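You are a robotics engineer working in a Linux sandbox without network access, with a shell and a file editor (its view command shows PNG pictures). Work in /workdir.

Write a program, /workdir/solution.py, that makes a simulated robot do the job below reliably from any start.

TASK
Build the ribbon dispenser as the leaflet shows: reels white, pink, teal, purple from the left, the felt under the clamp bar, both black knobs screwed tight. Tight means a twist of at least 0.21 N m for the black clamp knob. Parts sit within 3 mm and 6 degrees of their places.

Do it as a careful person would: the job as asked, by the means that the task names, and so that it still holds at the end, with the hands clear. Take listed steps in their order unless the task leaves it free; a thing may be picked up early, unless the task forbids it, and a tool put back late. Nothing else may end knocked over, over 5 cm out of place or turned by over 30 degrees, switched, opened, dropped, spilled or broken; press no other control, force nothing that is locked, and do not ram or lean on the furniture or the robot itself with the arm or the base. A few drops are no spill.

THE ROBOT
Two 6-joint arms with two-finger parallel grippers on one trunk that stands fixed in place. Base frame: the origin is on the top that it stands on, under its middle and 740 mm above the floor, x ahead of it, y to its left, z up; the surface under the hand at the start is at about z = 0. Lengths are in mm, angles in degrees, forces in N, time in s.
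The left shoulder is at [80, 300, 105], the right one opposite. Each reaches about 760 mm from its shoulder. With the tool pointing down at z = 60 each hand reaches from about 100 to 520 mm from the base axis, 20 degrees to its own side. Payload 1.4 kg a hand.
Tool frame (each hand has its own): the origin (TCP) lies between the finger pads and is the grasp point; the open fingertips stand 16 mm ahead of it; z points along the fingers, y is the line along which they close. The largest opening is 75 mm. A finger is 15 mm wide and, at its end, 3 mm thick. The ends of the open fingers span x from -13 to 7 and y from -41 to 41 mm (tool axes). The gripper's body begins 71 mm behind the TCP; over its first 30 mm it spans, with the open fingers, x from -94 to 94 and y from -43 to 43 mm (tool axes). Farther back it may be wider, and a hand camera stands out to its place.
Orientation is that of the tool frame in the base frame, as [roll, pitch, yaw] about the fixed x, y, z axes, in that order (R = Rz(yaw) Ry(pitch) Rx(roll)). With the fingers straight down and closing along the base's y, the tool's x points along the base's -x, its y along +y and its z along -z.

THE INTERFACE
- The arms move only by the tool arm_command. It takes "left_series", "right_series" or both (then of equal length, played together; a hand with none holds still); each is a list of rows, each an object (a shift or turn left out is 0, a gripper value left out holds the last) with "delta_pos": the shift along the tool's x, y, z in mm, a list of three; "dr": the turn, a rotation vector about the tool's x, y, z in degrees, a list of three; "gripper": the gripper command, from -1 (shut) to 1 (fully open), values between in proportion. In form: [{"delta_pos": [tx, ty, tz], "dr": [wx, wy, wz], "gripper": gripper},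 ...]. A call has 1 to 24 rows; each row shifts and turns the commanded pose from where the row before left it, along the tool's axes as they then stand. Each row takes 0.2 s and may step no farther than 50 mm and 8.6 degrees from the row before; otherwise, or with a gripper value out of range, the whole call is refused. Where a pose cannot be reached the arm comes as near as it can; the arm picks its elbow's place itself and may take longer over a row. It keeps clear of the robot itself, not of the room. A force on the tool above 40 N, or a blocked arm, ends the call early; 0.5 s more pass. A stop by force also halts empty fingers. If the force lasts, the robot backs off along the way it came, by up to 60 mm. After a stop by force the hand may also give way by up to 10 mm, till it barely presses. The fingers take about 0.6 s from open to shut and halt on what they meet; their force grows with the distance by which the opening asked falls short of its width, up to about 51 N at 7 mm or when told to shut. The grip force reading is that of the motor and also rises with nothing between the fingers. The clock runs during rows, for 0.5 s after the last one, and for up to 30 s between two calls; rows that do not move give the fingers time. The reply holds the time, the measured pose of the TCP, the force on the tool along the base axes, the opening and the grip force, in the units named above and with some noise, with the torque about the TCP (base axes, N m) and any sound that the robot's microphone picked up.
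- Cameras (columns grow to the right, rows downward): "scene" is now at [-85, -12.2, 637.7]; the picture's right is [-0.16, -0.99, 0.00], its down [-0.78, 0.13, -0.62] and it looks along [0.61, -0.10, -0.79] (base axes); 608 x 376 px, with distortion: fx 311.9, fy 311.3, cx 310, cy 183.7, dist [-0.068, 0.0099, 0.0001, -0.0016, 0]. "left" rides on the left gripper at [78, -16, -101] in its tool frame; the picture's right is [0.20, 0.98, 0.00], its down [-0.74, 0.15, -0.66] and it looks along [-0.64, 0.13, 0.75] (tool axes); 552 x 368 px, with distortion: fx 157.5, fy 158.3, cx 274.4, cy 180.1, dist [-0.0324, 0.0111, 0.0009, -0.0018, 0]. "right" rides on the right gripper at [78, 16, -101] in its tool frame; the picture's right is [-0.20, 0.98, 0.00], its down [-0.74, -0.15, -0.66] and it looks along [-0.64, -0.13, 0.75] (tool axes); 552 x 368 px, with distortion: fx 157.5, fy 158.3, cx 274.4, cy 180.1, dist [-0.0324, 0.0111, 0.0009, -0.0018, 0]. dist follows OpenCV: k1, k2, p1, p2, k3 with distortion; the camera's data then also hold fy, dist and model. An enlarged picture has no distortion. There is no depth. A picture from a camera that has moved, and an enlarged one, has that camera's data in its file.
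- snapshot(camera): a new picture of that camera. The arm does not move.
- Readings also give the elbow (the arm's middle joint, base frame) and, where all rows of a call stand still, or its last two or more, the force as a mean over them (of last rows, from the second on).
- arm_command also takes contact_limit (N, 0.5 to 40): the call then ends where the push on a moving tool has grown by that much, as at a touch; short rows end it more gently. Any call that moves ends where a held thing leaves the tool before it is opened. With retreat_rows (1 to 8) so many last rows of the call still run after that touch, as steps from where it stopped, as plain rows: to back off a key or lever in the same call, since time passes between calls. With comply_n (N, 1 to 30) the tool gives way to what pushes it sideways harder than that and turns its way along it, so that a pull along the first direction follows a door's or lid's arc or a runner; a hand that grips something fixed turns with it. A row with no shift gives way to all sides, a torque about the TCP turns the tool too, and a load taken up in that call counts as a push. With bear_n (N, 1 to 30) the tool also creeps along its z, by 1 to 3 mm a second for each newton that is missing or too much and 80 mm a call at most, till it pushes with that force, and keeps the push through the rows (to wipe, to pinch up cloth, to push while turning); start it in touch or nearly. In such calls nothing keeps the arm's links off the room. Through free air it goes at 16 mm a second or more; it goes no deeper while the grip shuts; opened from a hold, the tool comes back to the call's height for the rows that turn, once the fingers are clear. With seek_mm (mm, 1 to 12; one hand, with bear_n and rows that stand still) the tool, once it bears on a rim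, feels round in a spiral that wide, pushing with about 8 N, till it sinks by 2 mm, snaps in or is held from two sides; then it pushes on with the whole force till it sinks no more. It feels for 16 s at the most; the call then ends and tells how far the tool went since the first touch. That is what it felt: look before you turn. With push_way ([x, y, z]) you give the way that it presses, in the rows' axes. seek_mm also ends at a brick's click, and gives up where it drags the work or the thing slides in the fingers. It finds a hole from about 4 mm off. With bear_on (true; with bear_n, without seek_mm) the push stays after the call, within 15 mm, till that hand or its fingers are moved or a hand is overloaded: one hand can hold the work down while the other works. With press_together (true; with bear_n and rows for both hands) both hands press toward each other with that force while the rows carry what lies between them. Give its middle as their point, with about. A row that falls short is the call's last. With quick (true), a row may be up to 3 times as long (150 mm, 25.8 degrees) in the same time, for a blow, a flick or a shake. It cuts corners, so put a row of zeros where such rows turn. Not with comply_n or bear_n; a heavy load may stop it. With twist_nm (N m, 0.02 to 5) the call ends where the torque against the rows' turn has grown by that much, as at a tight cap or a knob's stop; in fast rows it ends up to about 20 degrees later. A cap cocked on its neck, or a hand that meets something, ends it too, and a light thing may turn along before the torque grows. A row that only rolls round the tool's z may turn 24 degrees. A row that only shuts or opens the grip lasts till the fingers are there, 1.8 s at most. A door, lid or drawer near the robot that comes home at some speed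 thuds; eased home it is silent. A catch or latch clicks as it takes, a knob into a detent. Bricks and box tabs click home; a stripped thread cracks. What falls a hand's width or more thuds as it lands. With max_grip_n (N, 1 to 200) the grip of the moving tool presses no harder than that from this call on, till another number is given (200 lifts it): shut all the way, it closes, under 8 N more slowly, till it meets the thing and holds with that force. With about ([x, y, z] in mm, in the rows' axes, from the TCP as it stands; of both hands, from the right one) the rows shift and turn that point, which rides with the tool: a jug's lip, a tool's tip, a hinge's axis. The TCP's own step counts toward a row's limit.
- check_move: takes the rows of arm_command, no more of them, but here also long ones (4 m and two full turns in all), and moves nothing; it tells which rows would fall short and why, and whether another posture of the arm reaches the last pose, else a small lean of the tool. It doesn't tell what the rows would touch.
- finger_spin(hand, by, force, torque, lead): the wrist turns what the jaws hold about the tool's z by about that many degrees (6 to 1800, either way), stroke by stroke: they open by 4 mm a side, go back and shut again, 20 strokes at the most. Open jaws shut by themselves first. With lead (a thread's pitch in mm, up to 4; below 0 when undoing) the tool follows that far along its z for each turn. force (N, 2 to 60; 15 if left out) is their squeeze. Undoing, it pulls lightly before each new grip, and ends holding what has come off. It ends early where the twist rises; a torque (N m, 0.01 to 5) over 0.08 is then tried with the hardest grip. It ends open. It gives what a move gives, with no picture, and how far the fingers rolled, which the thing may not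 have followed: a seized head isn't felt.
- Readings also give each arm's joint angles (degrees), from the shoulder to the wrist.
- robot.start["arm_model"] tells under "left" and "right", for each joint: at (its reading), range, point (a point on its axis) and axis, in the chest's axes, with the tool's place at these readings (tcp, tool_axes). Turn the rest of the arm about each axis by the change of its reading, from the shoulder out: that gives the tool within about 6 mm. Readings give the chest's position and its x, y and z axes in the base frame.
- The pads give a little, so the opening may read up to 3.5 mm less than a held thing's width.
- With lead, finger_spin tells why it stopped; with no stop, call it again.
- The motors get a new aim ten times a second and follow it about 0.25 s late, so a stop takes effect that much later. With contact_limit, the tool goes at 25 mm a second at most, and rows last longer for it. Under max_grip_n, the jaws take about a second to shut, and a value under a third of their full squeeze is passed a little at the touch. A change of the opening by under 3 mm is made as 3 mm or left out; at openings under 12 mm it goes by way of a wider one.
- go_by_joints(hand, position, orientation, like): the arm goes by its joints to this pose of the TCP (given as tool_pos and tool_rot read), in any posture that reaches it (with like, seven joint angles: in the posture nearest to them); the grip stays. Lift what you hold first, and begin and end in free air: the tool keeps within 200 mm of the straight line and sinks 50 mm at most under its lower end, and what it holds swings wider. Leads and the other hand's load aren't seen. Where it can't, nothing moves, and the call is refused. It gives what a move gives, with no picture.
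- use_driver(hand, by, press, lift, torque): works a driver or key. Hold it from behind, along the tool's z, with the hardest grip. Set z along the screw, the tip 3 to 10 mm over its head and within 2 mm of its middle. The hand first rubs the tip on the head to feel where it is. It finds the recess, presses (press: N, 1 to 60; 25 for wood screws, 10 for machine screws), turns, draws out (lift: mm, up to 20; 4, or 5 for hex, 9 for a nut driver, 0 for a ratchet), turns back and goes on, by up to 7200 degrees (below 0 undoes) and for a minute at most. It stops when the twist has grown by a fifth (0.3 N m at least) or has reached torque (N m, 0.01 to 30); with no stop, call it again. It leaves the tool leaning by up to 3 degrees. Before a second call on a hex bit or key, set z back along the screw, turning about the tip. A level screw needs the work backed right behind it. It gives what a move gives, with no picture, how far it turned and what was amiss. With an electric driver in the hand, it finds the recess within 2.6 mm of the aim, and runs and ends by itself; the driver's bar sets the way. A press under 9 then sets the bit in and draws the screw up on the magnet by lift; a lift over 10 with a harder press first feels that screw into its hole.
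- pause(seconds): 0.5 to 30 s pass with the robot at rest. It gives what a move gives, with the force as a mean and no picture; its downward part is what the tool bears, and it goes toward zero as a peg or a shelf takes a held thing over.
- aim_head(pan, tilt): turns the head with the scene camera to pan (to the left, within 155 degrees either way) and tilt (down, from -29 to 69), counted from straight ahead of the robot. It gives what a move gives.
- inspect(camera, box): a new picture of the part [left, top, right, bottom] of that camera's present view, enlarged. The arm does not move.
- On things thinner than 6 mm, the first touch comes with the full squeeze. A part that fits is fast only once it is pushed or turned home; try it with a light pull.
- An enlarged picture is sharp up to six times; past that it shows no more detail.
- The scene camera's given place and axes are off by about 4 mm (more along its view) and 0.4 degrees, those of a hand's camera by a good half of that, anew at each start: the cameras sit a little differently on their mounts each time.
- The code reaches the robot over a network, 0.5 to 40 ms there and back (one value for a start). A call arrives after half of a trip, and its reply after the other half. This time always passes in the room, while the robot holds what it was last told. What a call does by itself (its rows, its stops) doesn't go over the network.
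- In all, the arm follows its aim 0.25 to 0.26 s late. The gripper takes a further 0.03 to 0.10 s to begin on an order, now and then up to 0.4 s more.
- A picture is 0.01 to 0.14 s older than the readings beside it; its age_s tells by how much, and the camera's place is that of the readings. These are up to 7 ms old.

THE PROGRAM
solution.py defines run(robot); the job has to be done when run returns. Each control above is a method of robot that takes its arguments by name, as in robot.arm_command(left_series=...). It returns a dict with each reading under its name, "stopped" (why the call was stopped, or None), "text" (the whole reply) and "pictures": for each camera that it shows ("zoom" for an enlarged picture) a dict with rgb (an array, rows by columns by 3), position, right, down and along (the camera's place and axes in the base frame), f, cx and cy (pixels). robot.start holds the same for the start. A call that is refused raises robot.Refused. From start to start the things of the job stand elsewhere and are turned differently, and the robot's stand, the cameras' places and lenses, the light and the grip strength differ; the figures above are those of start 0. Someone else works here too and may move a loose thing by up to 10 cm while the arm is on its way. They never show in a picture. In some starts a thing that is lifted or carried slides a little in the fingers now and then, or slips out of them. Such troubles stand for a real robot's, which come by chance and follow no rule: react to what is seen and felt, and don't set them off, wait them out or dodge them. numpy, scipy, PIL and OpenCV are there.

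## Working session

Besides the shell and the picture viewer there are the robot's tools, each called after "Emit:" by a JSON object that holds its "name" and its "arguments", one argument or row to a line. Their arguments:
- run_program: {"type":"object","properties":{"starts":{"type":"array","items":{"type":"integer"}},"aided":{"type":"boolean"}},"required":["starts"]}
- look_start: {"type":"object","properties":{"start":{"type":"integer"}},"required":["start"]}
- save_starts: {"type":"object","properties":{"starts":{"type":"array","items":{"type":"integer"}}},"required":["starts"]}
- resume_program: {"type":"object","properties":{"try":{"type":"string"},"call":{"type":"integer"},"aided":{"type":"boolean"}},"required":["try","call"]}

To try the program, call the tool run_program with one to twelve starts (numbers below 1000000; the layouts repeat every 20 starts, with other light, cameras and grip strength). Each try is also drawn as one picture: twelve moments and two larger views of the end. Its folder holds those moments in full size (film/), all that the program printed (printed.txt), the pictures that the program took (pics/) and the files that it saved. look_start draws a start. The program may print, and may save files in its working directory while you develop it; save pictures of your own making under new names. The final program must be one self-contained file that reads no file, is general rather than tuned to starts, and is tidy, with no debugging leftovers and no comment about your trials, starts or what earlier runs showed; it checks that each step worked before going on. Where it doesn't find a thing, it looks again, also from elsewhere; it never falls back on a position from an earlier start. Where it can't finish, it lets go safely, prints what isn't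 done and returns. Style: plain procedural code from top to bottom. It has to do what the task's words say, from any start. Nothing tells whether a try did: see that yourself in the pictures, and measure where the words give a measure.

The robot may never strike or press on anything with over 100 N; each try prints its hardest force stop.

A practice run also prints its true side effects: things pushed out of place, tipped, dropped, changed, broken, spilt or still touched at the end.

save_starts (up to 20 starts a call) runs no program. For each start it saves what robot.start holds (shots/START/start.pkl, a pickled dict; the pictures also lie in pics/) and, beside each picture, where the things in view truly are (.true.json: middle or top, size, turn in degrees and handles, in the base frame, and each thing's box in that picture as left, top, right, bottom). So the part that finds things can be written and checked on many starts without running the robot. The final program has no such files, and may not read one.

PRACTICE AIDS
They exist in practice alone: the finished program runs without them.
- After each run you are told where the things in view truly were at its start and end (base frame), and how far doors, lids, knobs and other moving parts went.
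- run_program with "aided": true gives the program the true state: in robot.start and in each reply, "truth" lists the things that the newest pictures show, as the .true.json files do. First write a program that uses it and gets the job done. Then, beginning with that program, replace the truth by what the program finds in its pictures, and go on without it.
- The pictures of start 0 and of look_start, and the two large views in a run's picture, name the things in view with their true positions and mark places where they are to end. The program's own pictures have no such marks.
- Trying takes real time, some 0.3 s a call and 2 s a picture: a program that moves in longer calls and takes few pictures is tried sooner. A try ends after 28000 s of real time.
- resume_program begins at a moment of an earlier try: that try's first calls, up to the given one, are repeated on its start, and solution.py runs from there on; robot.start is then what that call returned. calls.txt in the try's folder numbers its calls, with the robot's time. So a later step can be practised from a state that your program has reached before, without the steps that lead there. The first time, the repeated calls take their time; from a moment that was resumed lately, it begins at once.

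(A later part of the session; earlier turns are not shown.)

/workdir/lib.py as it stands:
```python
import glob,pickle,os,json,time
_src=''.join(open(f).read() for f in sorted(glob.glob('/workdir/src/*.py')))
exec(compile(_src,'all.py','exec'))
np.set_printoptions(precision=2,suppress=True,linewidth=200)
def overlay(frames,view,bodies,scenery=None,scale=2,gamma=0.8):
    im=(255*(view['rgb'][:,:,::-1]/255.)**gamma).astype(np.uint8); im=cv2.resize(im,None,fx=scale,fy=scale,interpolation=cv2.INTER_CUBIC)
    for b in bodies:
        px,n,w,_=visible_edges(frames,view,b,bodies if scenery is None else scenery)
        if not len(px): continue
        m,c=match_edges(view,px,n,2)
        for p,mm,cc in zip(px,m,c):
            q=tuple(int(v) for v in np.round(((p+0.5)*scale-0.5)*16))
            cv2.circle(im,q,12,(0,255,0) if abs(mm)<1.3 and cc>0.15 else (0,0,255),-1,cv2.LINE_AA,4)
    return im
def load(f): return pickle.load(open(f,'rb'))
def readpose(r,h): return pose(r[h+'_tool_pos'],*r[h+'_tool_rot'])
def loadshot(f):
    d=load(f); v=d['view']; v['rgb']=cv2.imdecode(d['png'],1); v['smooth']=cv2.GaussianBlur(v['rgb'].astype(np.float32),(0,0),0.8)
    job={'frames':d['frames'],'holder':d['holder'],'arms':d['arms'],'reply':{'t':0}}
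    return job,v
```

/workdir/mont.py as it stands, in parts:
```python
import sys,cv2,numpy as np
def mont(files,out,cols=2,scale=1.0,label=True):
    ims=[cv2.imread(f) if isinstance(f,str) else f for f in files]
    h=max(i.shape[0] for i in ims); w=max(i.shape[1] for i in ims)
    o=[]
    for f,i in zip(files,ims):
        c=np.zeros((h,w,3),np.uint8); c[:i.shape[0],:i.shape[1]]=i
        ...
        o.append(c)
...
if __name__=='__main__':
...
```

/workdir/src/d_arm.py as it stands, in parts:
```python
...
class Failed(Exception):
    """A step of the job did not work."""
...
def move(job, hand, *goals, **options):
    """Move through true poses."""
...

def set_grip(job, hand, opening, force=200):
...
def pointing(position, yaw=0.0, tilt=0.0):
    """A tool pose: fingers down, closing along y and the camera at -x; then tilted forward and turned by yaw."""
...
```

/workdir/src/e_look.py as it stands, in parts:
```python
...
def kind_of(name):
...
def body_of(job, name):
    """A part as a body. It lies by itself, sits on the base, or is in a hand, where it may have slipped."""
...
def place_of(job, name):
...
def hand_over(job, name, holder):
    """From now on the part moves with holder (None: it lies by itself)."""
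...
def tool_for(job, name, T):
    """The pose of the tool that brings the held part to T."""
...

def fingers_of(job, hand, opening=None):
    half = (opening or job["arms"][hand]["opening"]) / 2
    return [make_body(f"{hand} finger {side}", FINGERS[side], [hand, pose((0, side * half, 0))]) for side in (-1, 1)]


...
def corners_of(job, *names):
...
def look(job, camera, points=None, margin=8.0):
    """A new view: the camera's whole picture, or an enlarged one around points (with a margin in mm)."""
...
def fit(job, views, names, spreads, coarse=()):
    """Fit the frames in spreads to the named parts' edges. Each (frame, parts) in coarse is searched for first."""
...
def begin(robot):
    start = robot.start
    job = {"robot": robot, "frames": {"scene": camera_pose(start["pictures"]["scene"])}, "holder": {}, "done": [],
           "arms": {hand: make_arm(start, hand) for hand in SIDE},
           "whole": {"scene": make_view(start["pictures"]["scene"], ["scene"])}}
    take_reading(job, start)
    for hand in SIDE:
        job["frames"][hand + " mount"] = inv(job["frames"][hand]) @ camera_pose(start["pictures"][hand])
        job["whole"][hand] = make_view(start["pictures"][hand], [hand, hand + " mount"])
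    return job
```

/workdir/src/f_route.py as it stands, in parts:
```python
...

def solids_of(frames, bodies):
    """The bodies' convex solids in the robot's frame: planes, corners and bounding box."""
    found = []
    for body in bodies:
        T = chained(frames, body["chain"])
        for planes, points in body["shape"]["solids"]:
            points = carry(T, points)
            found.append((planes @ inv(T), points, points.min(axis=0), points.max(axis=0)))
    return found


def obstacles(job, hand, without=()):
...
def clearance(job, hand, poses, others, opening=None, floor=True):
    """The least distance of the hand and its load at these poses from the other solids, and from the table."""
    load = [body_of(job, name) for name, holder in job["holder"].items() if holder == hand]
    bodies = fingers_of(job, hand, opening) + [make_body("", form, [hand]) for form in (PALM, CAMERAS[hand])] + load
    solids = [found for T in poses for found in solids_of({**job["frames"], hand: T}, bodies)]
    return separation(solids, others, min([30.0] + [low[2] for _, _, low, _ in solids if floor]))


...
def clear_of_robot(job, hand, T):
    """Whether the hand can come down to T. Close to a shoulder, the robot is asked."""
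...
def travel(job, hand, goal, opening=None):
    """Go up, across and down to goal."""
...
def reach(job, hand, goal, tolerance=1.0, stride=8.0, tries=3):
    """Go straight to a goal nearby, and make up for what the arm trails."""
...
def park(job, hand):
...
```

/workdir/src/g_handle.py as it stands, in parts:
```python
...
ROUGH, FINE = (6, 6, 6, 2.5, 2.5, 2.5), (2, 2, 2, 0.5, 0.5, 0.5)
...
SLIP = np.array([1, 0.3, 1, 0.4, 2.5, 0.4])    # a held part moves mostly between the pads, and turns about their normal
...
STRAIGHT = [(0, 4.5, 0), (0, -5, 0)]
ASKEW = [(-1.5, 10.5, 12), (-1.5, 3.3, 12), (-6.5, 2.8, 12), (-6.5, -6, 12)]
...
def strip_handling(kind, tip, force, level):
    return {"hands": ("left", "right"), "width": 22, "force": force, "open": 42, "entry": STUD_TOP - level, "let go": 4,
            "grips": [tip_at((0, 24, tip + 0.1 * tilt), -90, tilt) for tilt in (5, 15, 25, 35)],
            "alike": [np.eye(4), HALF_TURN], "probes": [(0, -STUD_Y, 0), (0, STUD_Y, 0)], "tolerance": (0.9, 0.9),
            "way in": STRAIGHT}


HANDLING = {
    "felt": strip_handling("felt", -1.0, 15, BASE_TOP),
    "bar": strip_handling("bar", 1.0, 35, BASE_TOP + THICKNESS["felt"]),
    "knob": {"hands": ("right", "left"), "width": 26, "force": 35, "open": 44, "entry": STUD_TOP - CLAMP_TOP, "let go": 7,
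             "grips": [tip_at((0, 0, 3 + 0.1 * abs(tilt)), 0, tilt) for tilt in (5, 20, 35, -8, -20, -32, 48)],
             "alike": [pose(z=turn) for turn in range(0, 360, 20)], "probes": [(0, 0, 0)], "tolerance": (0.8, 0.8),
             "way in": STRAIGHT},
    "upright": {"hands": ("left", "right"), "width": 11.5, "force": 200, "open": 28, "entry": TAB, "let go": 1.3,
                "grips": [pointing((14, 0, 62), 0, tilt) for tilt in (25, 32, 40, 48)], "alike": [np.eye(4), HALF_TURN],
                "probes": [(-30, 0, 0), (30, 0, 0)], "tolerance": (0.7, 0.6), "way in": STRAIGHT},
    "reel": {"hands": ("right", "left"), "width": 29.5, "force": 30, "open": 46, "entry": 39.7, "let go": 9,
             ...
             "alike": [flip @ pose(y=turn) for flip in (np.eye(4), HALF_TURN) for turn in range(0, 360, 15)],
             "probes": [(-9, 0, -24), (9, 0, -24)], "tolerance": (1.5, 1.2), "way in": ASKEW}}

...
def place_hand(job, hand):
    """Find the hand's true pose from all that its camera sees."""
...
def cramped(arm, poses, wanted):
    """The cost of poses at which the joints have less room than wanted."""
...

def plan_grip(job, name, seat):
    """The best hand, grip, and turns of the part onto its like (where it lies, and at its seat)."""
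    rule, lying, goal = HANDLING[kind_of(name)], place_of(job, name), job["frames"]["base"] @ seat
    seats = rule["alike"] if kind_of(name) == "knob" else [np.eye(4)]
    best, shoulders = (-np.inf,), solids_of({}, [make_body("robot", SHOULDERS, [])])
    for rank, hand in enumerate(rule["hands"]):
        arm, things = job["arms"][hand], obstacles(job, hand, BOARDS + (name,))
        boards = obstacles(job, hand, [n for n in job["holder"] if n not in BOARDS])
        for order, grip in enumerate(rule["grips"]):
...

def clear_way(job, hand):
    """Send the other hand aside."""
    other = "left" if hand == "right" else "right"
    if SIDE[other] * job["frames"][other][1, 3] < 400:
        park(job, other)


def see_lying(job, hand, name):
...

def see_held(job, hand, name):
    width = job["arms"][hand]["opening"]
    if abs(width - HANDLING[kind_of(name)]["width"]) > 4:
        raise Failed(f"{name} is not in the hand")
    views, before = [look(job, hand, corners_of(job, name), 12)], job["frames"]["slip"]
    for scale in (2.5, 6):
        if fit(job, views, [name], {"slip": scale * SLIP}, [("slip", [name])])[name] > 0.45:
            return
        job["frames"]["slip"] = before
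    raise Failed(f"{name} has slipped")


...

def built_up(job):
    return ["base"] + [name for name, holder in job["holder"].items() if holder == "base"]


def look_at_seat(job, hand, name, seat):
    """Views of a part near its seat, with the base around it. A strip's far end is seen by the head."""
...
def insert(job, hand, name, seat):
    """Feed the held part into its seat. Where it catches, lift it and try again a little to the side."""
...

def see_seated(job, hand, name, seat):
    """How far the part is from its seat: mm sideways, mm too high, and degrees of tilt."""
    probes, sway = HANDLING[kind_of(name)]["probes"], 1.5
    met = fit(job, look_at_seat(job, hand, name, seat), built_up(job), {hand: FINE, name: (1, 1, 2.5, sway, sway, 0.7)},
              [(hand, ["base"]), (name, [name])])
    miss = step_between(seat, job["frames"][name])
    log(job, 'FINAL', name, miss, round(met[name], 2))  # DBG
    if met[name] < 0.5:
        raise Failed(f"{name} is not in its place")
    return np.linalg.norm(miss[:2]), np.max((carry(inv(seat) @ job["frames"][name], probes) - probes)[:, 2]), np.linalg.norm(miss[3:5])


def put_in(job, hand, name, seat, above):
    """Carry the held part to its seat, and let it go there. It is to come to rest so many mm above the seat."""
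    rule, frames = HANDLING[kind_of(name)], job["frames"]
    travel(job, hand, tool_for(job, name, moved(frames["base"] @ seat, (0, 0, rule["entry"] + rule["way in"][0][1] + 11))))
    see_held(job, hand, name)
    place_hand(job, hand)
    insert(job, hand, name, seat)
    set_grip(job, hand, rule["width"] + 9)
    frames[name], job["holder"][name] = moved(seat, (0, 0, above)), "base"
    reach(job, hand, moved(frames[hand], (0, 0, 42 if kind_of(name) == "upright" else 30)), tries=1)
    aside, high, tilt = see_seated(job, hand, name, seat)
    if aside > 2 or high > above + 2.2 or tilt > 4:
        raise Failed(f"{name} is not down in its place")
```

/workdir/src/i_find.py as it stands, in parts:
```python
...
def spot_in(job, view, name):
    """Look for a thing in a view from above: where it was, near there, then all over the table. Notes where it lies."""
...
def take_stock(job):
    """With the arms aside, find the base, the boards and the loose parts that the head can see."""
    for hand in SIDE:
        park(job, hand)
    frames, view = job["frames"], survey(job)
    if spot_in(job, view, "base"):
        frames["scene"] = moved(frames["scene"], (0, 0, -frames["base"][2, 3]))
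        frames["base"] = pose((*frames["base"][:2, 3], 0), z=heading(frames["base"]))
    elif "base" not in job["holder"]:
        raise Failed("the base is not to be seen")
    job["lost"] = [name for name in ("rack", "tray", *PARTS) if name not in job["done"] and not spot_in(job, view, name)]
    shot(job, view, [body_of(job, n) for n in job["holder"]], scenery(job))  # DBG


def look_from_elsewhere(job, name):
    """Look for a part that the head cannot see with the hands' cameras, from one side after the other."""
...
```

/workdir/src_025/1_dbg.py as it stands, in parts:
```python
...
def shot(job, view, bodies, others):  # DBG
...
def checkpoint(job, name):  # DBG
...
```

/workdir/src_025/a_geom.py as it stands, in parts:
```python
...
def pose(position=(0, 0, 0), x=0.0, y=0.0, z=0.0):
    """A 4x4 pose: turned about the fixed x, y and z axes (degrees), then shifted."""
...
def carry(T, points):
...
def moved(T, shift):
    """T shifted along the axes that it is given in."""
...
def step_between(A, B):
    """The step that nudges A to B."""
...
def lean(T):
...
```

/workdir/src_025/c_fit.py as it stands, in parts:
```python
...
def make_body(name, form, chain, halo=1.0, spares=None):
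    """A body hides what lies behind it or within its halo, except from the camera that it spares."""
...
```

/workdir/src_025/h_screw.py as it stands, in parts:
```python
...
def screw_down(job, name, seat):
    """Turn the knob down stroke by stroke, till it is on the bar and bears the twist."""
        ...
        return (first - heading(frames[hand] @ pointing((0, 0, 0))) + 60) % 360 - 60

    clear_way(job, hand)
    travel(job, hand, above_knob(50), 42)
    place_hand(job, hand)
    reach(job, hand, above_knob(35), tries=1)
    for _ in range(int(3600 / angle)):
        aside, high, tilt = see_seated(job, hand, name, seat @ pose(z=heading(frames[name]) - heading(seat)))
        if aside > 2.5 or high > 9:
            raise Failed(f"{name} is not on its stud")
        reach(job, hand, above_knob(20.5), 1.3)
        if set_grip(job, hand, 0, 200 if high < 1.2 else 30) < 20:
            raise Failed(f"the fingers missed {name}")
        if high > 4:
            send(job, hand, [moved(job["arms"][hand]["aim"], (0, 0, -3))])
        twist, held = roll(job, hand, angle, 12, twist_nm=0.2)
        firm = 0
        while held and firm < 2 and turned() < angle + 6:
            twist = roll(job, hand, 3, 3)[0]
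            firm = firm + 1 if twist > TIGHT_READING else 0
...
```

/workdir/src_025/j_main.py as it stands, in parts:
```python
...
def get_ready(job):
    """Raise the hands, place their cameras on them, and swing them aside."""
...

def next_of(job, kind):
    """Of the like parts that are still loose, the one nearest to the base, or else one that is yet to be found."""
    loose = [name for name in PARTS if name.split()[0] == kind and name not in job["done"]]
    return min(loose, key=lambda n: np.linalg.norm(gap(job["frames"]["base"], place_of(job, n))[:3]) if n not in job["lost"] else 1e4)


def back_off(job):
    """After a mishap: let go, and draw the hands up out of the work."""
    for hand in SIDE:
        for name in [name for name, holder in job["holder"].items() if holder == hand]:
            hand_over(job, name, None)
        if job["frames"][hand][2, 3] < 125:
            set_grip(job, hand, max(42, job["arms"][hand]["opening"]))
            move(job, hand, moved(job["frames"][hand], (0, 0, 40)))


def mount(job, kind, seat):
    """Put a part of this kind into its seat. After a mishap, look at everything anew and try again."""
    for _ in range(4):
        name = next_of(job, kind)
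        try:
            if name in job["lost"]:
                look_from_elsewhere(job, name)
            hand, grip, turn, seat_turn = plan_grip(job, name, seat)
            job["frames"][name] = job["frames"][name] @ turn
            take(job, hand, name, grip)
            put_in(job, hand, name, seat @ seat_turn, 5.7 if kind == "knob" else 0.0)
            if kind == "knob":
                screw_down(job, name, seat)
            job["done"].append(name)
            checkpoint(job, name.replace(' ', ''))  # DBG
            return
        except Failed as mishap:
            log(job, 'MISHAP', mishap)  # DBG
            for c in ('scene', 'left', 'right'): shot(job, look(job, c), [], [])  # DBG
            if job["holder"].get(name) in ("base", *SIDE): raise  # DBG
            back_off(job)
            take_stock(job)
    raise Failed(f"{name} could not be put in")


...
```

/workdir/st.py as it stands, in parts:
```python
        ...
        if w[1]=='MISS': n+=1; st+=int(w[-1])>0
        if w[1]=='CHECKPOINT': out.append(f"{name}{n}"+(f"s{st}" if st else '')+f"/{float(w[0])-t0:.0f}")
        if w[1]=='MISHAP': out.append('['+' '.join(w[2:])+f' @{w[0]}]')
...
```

```bash
cd /workdir; python3 mont.py /tmp/m.png 2 1.0 shots/9/pics/*scene.png shots/15/pics/*scene.png shots/2/pics/*scene.png shots/3/pics/*scene.png; python3 -c "
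import json,glob
L=json.load(open(glob.glob('shots/9/pics/*scene*.true.json')[0]))
for t in (L if isinstance(L,list) else L['things']): print(str(t)[:170])
"
```

```text
{'name': 'wooden upright', 'centre': [400.0, 272.0, 47.0], 'size': [12.0, 80.0, 78.0], 'yaw': -88.0, 'tilt': 0, 'foot_top_z': [8.0, 86.0], 'box': [121, 194, 140, 230]}
{'name': 'wooden upright', 'centre': [401.0, 226.0, 47.0], 'size': [12.0, 80.0, 78.0], 'yaw': -88.0, 'tilt': 0, 'foot_top_z': [8.0, 86.0], 'box': [142, 188, 159, 224]}
{'name': 'wooden upright', 'centre': [402.0, 180.0, 47.0], 'size': [12.0, 80.0, 78.0], 'yaw': -88.0, 'tilt': 0, 'foot_top_z': [8.0, 86.0], 'box': [161, 183, 178, 219]}
{'name': 'wooden upright', 'centre': [403.0, 134.0, 47.0], 'size': [12.0, 80.0, 78.0], 'yaw': -88.0, 'tilt': 0, 'foot_top_z': [8.0, 86.0], 'box': [181, 178, 196, 214]}
{'name': 'wooden upright', 'centre': [405.0, 88.0, 47.0], 'size': [12.0, 80.0, 78.0], 'yaw': -88.0, 'tilt': 0, 'foot_top_z': [8.0, 86.0], 'box': [200, 173, 215, 209]}
{'name': 'white lace reel', 'centre': [379.0, -375.0, 34.0], 'size': [52.0, 52.0, 41.0], 'yaw': -1.0, 'tilt': 90, 'foot_top_z': [8.0, 60.0], 'box': [369, 148, 388, 168]}
{'name': 'pink ribbon reel', 'centre': [278.0, -463.0, 34.0], 'size': [52.0, 52.0, 41.0], 'yaw': -1.0, 'tilt': 90, 'foot_top_z': [8.0, 60.0]}
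{'name': 'teal ribbon reel', 'centre': [378.0, -465.0, 34.0], 'size': [52.0, 52.0, 41.0], 'yaw': -1.0, 'tilt': 90, 'foot_top_z': [8.0, 60.0]}
{'name': 'purple ribbon reel', 'centre': [279.0, -373.0, 34.0], 'size': [52.0, 52.0, 41.0], 'yaw': -1.0, 'tilt': 90, 'foot_top_z': [8.0, 60.0], 'box': [385, 175, 402, 196
{'name': 'green felt strip', 'centre': [257.0, 176.0, 19.0], 'size': [236.0, 22.0, 5.0], 'yaw': -88.0, 'tilt': 0, 'foot_top_z': [16.0, 21.0], 'box': [124, 235, 231, 279]}
{'name': 'silver clamp bar', 'centre': [312.0, 178.0, 20.0], 'size': [236.0, 22.0, 8.0], 'yaw': -88.0, 'tilt': 0, 'foot_top_z': [16.0, 24.0], 'box': [124, 216, 228, 257]}
{'name': 'black clamp knob', 'centre': [290.0, -303.0, 15.0], 'size': [28.0, 28.0, 13.0], 'yaw': -91.0, 'tilt': 0, 'foot_top_z': [8.0, 21.0], 'box': [362, 187, 373, 199]}
{'name': 'black clamp knob', 'centre': [431.0, -269.0, 13.0], 'size': [28.0, 28.0, 13.0], 'yaw': 172.0, 'tilt': 31, 'foot_top_z': [-3.0, 29.0], 'box': [331, 154, 342, 164
{'name': 'board of uprights', 'centre': [347.0, 179.0, 8.0], 'size': [270.0, 230.0, 16.0], 'yaw': -88.0, 'tilt': 0, 'foot_top_z': [0.0, 16.0], 'box': [118, 178, 241, 291]
{'name': 'board of reels', 'centre': [329.0, -394.0, 7.0], 'size': [250.0, 200.0, 14.0], 'yaw': -91.0, 'tilt': 0, 'foot_top_z': [0.0, 15.0], 'box': [337, 146, 449, 218]}
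{'name': 'small pink lace top', 'centre': [602.0, 227.0, 31.0], 'corners': [[535.0, 175.0, 8.0], [678.0, 135.0, 2.0], [655.0, 279.0, 28.0], [525.0, 303.0, 36.0]], 'top_z'
```

View /tmp/m.png

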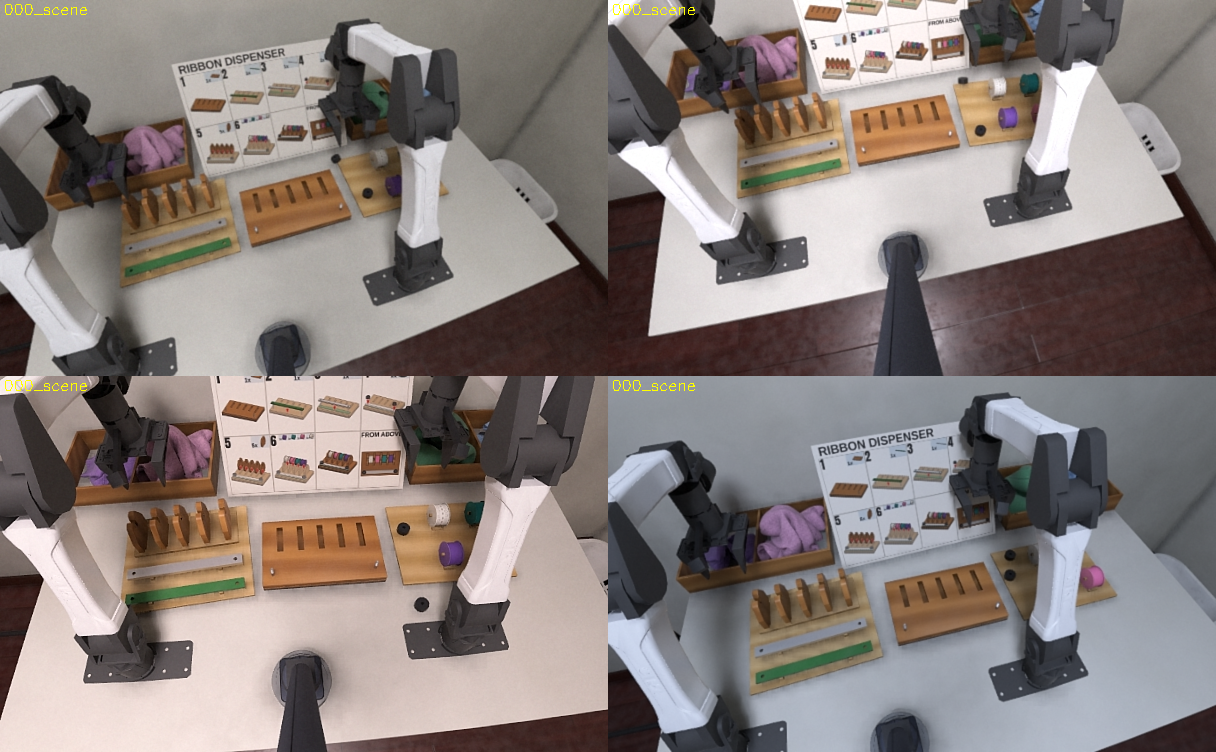

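```bash
cd /workdir; cat > ed.py <<'EOF'
def sub(path, old, new, n=1):
    path='/workdir/src/'+path if '/' not in path else path
    s=open(path).read()
    assert s.count(old)>=1, (path, old)
    assert n!=1 or s.count(old)==1, (path, old, s.count(old))
    open(path,'w').write(s.replace(old,new))
def between(path, a, b, new):
    path='/workdir/src/'+path
    s=open(path).read(); i=s.index(a); j=s.index(b,i) if b else len(s)
    open(path,'w').write(s[:i]+new+s[j:])
EOF
python3 - <<'EOF'
from ed import *
sub('f_route.py','''def solids_of(frames, bodies):
    """The bodies' convex solids in the robot's frame: planes, corners and bounding box."""''','''DIRECTIONS = np.vstack([np.eye(3), *(carry(pose(y=-rise), (1, 0, 0)) @ pose(z=turn)[:3, :3]
                                     for rise in (0, 25, 45, 65) for turn in range(0, 360, 45))])


def solids_of(frames, bodies):
    """The bodies' convex solids in the robot's frame: planes, corners, and extents along x, y, z and other directions."""''')
sub('f_route.py','''            found.append((planes @ inv(T), points, points.min(axis=0), points.max(axis=0)))
''','''            extents = points @ DIRECTIONS.T
            found.append((planes @ inv(T), points, extents.min(axis=0), extents.max(axis=0)))
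''')
EOF
export OMP_NUM_THREADS=1 OPENBLAS_NUM_THREADS=1; python3 tk2.py | tail -12; python3 tk.py
```

```text
2 [ 19.28 -13.77  -6.33] 32.4 30.0 -3.0
2 [  9.73 -10.21 -23.7 ] 31.0 30.0 -5.1
6 [ -4.8  -18.82 -40.73] 38.9 30.0 -0.6
6 [-16.91 -14.13 -56.32] 23.2 22.2 -9.9
6 [-29.29  -8.89 -71.54] 2.3 24.5 -15.7
6 [-41.98  -3.05 -86.35] -23.7 30.0 -24.9
6 [ -54.99    3.44 -100.68] -100.0 30.0 -38.8
6 [ -68.34   10.66 -114.46] -100.0 30.0 -60.9
6 [ 40.78 -32.34  24.92] 30.3 30.0 -23.4
6 [ 29.82 -29.75   8.04] 42.0 23.7 -4.0
6 [ 18.57 -26.63  -8.53] 37.8 22.8 -1.0
6 [  7.02 -22.99 -24.79] 39.6 30.0 2.8
025_start29 knob 2 [ 433.93 -271.8     3.    -12.24   27.12   39.36]
    PLAN knob 2 -2.0 right tilt 48 pick [  7.02 -22.99 -24.79] seat 0
room 39.618234852666106 33.8114921903765
    travel right z 85 69 clear 18.6 room 16.4
1.0985474586486816
    PLAN knob 2 -2.1 right tilt 48 pick [  7.02 -22.99 -24.79] seat -40
room 39.618234852666106 16.124290343985166
    travel right z 85 69 clear 18.6 room 16.4
1.2490622997283936
025_start35 knob 2 [ 426.16 -245.09   11.36    1.87   31.33   -0.21]
    PLAN knob 2 -2.0 right tilt 48 pick [ -1.61 -16.67   0.94] seat 0
room 37.07551065386497 42.011653231165155
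    travel right z 150 93 clear 24.5 room 11.4
1.2445693016052246
    PLAN knob 2 -2.0 right tilt 48 pick [ -1.61 -16.67   0.94] seat -20
room 37.07551065386497 13.884158541514608
    travel right z 150 93 clear 24.5 room 11.4
1.1280755996704102
```

```bash
cd /workdir; python3 - <<'EOF'
from ed import *
sub('e_look.py','''def fingers_of(job''','''def load_of(job, hand):
    return [name for name, holder in job["holder"].items() if holder == hand]


def fingers_of(job''')
sub('e_look.py','''"holder": {}, "done": [],''','''"holder": {}, "done": {},''')
sub('f_route.py','''    load = [body_of(job, name) for name, holder in job["holder"].items() if holder == hand]
''','''    load = [body_of(job, name) for name in load_of(job, hand)]
''')
between('g_handle.py','def plan_grip(','def clear_way(','''def best_seat(job, hand, name, seat, grip):
    """How cramped the hand is when it puts the part in with this grip, and the seat: a knob's is turned to suit."""
    rule, base = HANDLING[kind_of(name)], job["frames"]["base"]
    seats = [seat @ turn for turn in rule["alike"]] if kind_of(name) == "knob" else [seat]
    costs = [cramped(job["arms"][hand], [moved(base @ T @ grip, (0, 0, z)) for z in (0, rule["entry"] + 15)], 8)
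             + 0.06 * (base @ T @ grip)[0, 0] for T in seats]
    return min(costs), seats[np.argmin(costs)]


def plan_grip(job, name, seat):
    """The best hand and grip to take a part to its seat with, and the turn onto its like that goes with them."""
    rule, lying = HANDLING[kind_of(name)], place_of(job, name)
    best, shoulders = (-15,), solids_of({}, [make_body("robot", SHOULDERS, [])])
    for rank, hand in enumerate(rule["hands"]):
        arm, things = job["arms"][hand], obstacles(job, hand, BOARDS + (name,))
        boards = obstacles(job, hand, [n for n in job["holder"] if n not in BOARDS])
        for order, grip in enumerate(rule["grips"]):
            if -1.5 * rank - 0.3 * order < best[0]:
                break
            cost, goal = best_seat(job, hand, name, seat, grip)
            for turn in rule["alike"]:
                T = lying @ turn @ grip
                away = np.linalg.norm(gap(T, job["frames"]["base"] @ goal @ grip)[3:])
                merit = -1.5 * rank - 0.3 * order - cost - 0.005 * away
                if T[2, 2] > -0.5 or merit < best[0]:
                    continue
                merit -= cramped(arm, [T, moved(T, (0, 0, 45))], 6)
                if merit > best[0]:
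                    merit -= max(0, 8 - clearance(job, hand, [T, moved(T, (0, 0, 25))], things, rule["open"], False))
                    merit -= 2 * max(0, 1 - clearance(job, hand, [T], boards, rule["open"], kind_of(name) != "felt"))
                    merit -= 0.15 * max(0, 10 - clearance(job, hand, [T], shoulders, rule["open"], False))
                if merit > best[0] and clear_of_robot(job, hand, T):
                    best = merit, hand, grip, turn
    log(job, 'PLAN', name, round(best[0], 1), *([best[1], 'tilt', round(180 - lean(best[2])), 'pick', step_between(pointing((0, 0, 0)), lying @ best[3] @ best[2])[3:]] if len(best) > 1 else []))  # DBG
    if len(best) == 1:
        raise Failed(f"no way to take hold of {name}")
    return best[1:]


''')
between('g_handle.py','def see_held(','def built_up(','''def grips(job, hand, name):
    return abs(job["arms"][hand]["opening"] - HANDLING[kind_of(name)]["width"]) < 4


def see_held(job, hand, name):
    if not grips(job, hand, name):
        raise Failed(f"{name} is not in the hand")
    views, before = [look(job, hand, corners_of(job, name), 12)], job["frames"]["slip"]
    for scale in (2.5, 6):
        if fit(job, views, [name], {"slip": scale * SLIP}, [("slip", [name])])[name] > 0.45:
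            return
        job["frames"]["slip"] = before
    raise Failed(f"{name} has slipped")


def take(job, name, seat):
    """Pick a loose part up, with a grip that suits its seat."""
    rule, frames = HANDLING[kind_of(name)], job["frames"]
    hand, grip, turn = plan_grip(job, name, seat)
    frames[name] = frames[name] @ turn
    clear_way(job, hand)
    travel(job, hand, moved(frames[name] @ grip, (0, 0, 45)), rule["open"])
    place_hand(job, hand)
    for height in (22, 0):
        see_lying(job, hand, name)
        reach(job, hand, moved(frames[name] @ grip, (0, 0, height)), 1.2, tries=2 if height else 3)
    see_lying(job, hand, name)
    if np.linalg.norm(gap(frames[hand], frames[name] @ grip)[:3]) > 1.8:
        reach(job, hand, frames[name] @ grip)
    log(job, 'GRIP', name, step_between(frames[name] @ grip, frames[hand]))  # DBG
    set_grip(job, hand, 0, rule["force"])
    job["came from"] = frames[name]
    hand_over(job, name, hand)
    reach(job, hand, moved(frames[hand], (0, 0, 30)), tries=1)
    see_held(job, hand, name)
    log(job, 'HELD', name, step_between(inv(grip), frames["slip"] @ frames[name]))  # DBG


def set_down(job, name, T):
    """Lay the held part down at T, and draw the hand away."""
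    hand = job["holder"][name]
    travel(job, hand, moved(tool_for(job, name, T), (0, 0, 25)))
    place_hand(job, hand)
    reach(job, hand, moved(tool_for(job, name, T), (0, 0, 1)), 1.5, 4, tries=2)
    set_grip(job, hand, job["arms"][hand]["opening"] + 14)
    hand_over(job, name, None)
    reach(job, hand, moved(job["frames"][hand], (0, 0, 40)), tries=1)


''')
between('g_handle.py','def see_seated(',None,'''def see_seated(job, hand, name, seat):
    """How far the part is from its seat: mm sideways, mm too high, and degrees of tilt; endless if it is not seen."""
    probes, before = HANDLING[kind_of(name)]["probes"], job["frames"][name]
    met = fit(job, look_at_seat(job, hand, name, seat), built_up(job), {hand: FINE, name: (1, 1, 2.5, 1.5, 1.5, 0.7)},
              [(hand, ["base"]), (name, [name])])
    T = inv(seat) @ job["frames"][name]
    log(job, 'FINAL', name, step_between(pose(), T), round(met[name], 2))  # DBG
    if met[name] < 0.5:
        job["frames"][name] = before
        return np.inf, np.inf, np.inf
    return np.linalg.norm(T[:2, 3]), np.max((carry(T, probes) - probes)[:, 2]), lean(T)


def put_in(job, name, seat):
    """Carry the held part to its seat, let it go there, and see that it has come to rest as it should."""
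    rule, frames, hand = HANDLING[kind_of(name)], job["frames"], job["holder"][name]
    seat = best_seat(job, hand, name, seat, tool_for(job, name, pose()))[1]
    clear_way(job, hand)
    travel(job, hand, tool_for(job, name, moved(frames["base"] @ seat, (0, 0, rule["entry"] + rule["way in"][0][1] + 11))))
    see_held(job, hand, name)
    place_hand(job, hand)
    insert(job, hand, name, seat)
    set_grip(job, hand, rule["width"] + 9)
    frames[name], job["holder"][name] = moved(seat, (0, 0, rule["rests"])), "base"
    move(job, hand, moved(frames[hand], (0, 0, 42 if kind_of(name) == "upright" else 30)), stride=8)
    aside, high, tilt = see_seated(job, hand, name, seat)
    if aside > 2 or high > rule["rests"] + 2.2 or (tilt > 4 and kind_of(name) != "reel"):
        hand_over(job, name, None)
        raise Failed(f"{name} is not down in its place")
''')
sub('g_handle.py','''            "way in": STRAIGHT}


HANDLING''','''            "way in": STRAIGHT, "rests": 0}


HANDLING''')
sub('g_handle.py','''(0.8, 0.8),
             "way in": STRAIGHT},''','''(0.8, 0.8),
             "way in": STRAIGHT, "rests": 5.7},''')
sub('g_handle.py','''(0.7, 0.6), "way in": STRAIGHT},''','''(0.7, 0.6), "way in": STRAIGHT, "rests": 0},''')
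sub('g_handle.py','''"way in": ASKEW}}''','''"way in": ASKEW, "rests": 0}}''')
sub('g_handle.py',''' or (tilt > 4 and kind_of(name) != "reel"):''',''' or tilt > 4:''')
sub('h_screw.py','''        if aside > 2.5 or high > 9:
            raise''','''        if aside > 2.5 or high > 9:
            if frames[name][2, 3] - seat[2, 3] > 4.5:
                hand_over(job, name, None)
            raise''')
sub('i_find.py','''    job["lost"] = [name for name in ("rack", "tray", *PARTS) if name not in job["done"] and not spot_in(job, view, name)]
''','''    job["lost"] = [name for name in ("rack", "tray", *PARTS) if not job["holder"].get(name) and not spot_in(job, view, name)]
''')
between('j_main.py','def next_of(',None,'''def next_of(job, kind):
    """Of the like parts that are not done: the one begun with, else the nearest to the base, else one yet to be found."""
    def distance(name):
        if name in job["lost"]:
            return np.inf
        return 0 if job["holder"][name] else np.linalg.norm(gap(job["frames"]["base"], place_of(job, name))[:3])
    return min((name for name in PARTS if name.split()[0] == kind and name not in job["done"]), key=distance)


def back_off(job, keep):
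    """Draw the hands up out of the work. A part that is still held is kept, or put back where it came from."""
    for hand, arm in job["arms"].items():
        for name in load_of(job, hand):
            if arm["opening"] < 3:
                hand_over(job, name, None)
        if not load_of(job, hand) and arm["opening"] < 42:
            set_grip(job, hand, 42)
        if job["frames"][hand][2, 3] < 135:
            move(job, hand, moved(job["frames"][hand], (0, 0, 45)), stride=8)
        for name in load_of(job, hand):
            if not keep or not grips(job, hand, name):
                set_down(job, name, job["came from"])


def mount(job, kind, seat):
    """Put a part of this kind into its seat. After a mishap, look at everything anew and try again."""
    for attempt in range(7):
        name = next_of(job, kind)
        try:
            if attempt:
                back_off(job, keep=attempt % 2)
                take_stock(job)
                name = next_of(job, kind)
            if name in job["lost"]:
                look_from_elsewhere(job, name)
            if job["holder"][name] is None:
                take(job, name, seat)
            if job["holder"][name] in SIDE:
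                put_in(job, name, seat)
            if kind == "knob":
                screw_down(job, name, seat)
            return name
        except (Failed, job["robot"].Refused) as mishap:
            log(job, 'MISHAP', mishap)  # DBG
            for c in ('scene', 'left', 'right'): shot(job, look(job, c), [], [])  # DBG
            checkpoint(job, f'mishap{job["nshot"]}')  # DBG
            print(f"Trying again: {mishap}")
    raise Failed(f"{name} could not be put in")


def check_work(job):
    """With the hands aside, look the dispenser over. A part that has left its seat counts as loose again."""
    for hand in SIDE:
        park(job, hand)
    built = built_up(job)
    met = fit(job, [look(job, "scene", corners_of(job, *built))], built, {"scene": FINE}, [("scene", built)])
    log(job, 'WORK', {k: round(float(v), 2) for k, v in met.items()})  # DBG


STEPS = [("felt", pose((STUD_X, 0, BASE_TOP))), ("bar", pose((STUD_X, 0, BASE_TOP + THICKNESS["felt"]))),
         *(("knob", pose((STUD_X, y, CLAMP_TOP))) for y in (STUD_Y, -STUD_Y)),
         *(("upright", pose((SLOT_X, k * SLOT_PITCH, BASE_TOP - TAB))) for k in range(-2, 3)),
         *((name, pose((SLOT_X, (1.5 - k) * SLOT_PITCH, BASE_TOP - TAB + AXLE_HEIGHT))) for k, name in enumerate(REEL_ORDER))]


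def build(job):
    for step, (kind, seat) in enumerate(STEPS):
        if step not in job["done"].values():
            name = mount(job, kind, seat)
            job["done"][name] = step
            checkpoint(job, name.replace(' ', ''))  # DBG
    check_work(job)


def run(robot):
    job = begin(robot)
    try:
        get_ready(job)
        take_stock(job)
        build(job)
    except (Failed, robot.Refused) as trouble:
        log(job, 'FAILED', trouble)  # DBG
        print("Stopped:", trouble)
        back_off(job, keep=False)
    undone = [name for name in PARTS if name not in job["done"]]
    print("Not done: " + ", ".join(undone) if undone else "The dispenser is built.")
''')
EOF
sed -i "s/if w\[1\]=='CHECKPOINT':/if w[1]=='CHECKPOINT' and 'mishap' not in l:/" st.py
export OMP_NUM_THREADS=1 OPENBLAS_NUM_THREADS=1; python3 -m pyflakes --version 2>/dev/null; python3 -c "import lib"; cat solution.py
```

```text
import sys; sys.path.insert(0,'/workdir')
from exp import *
```

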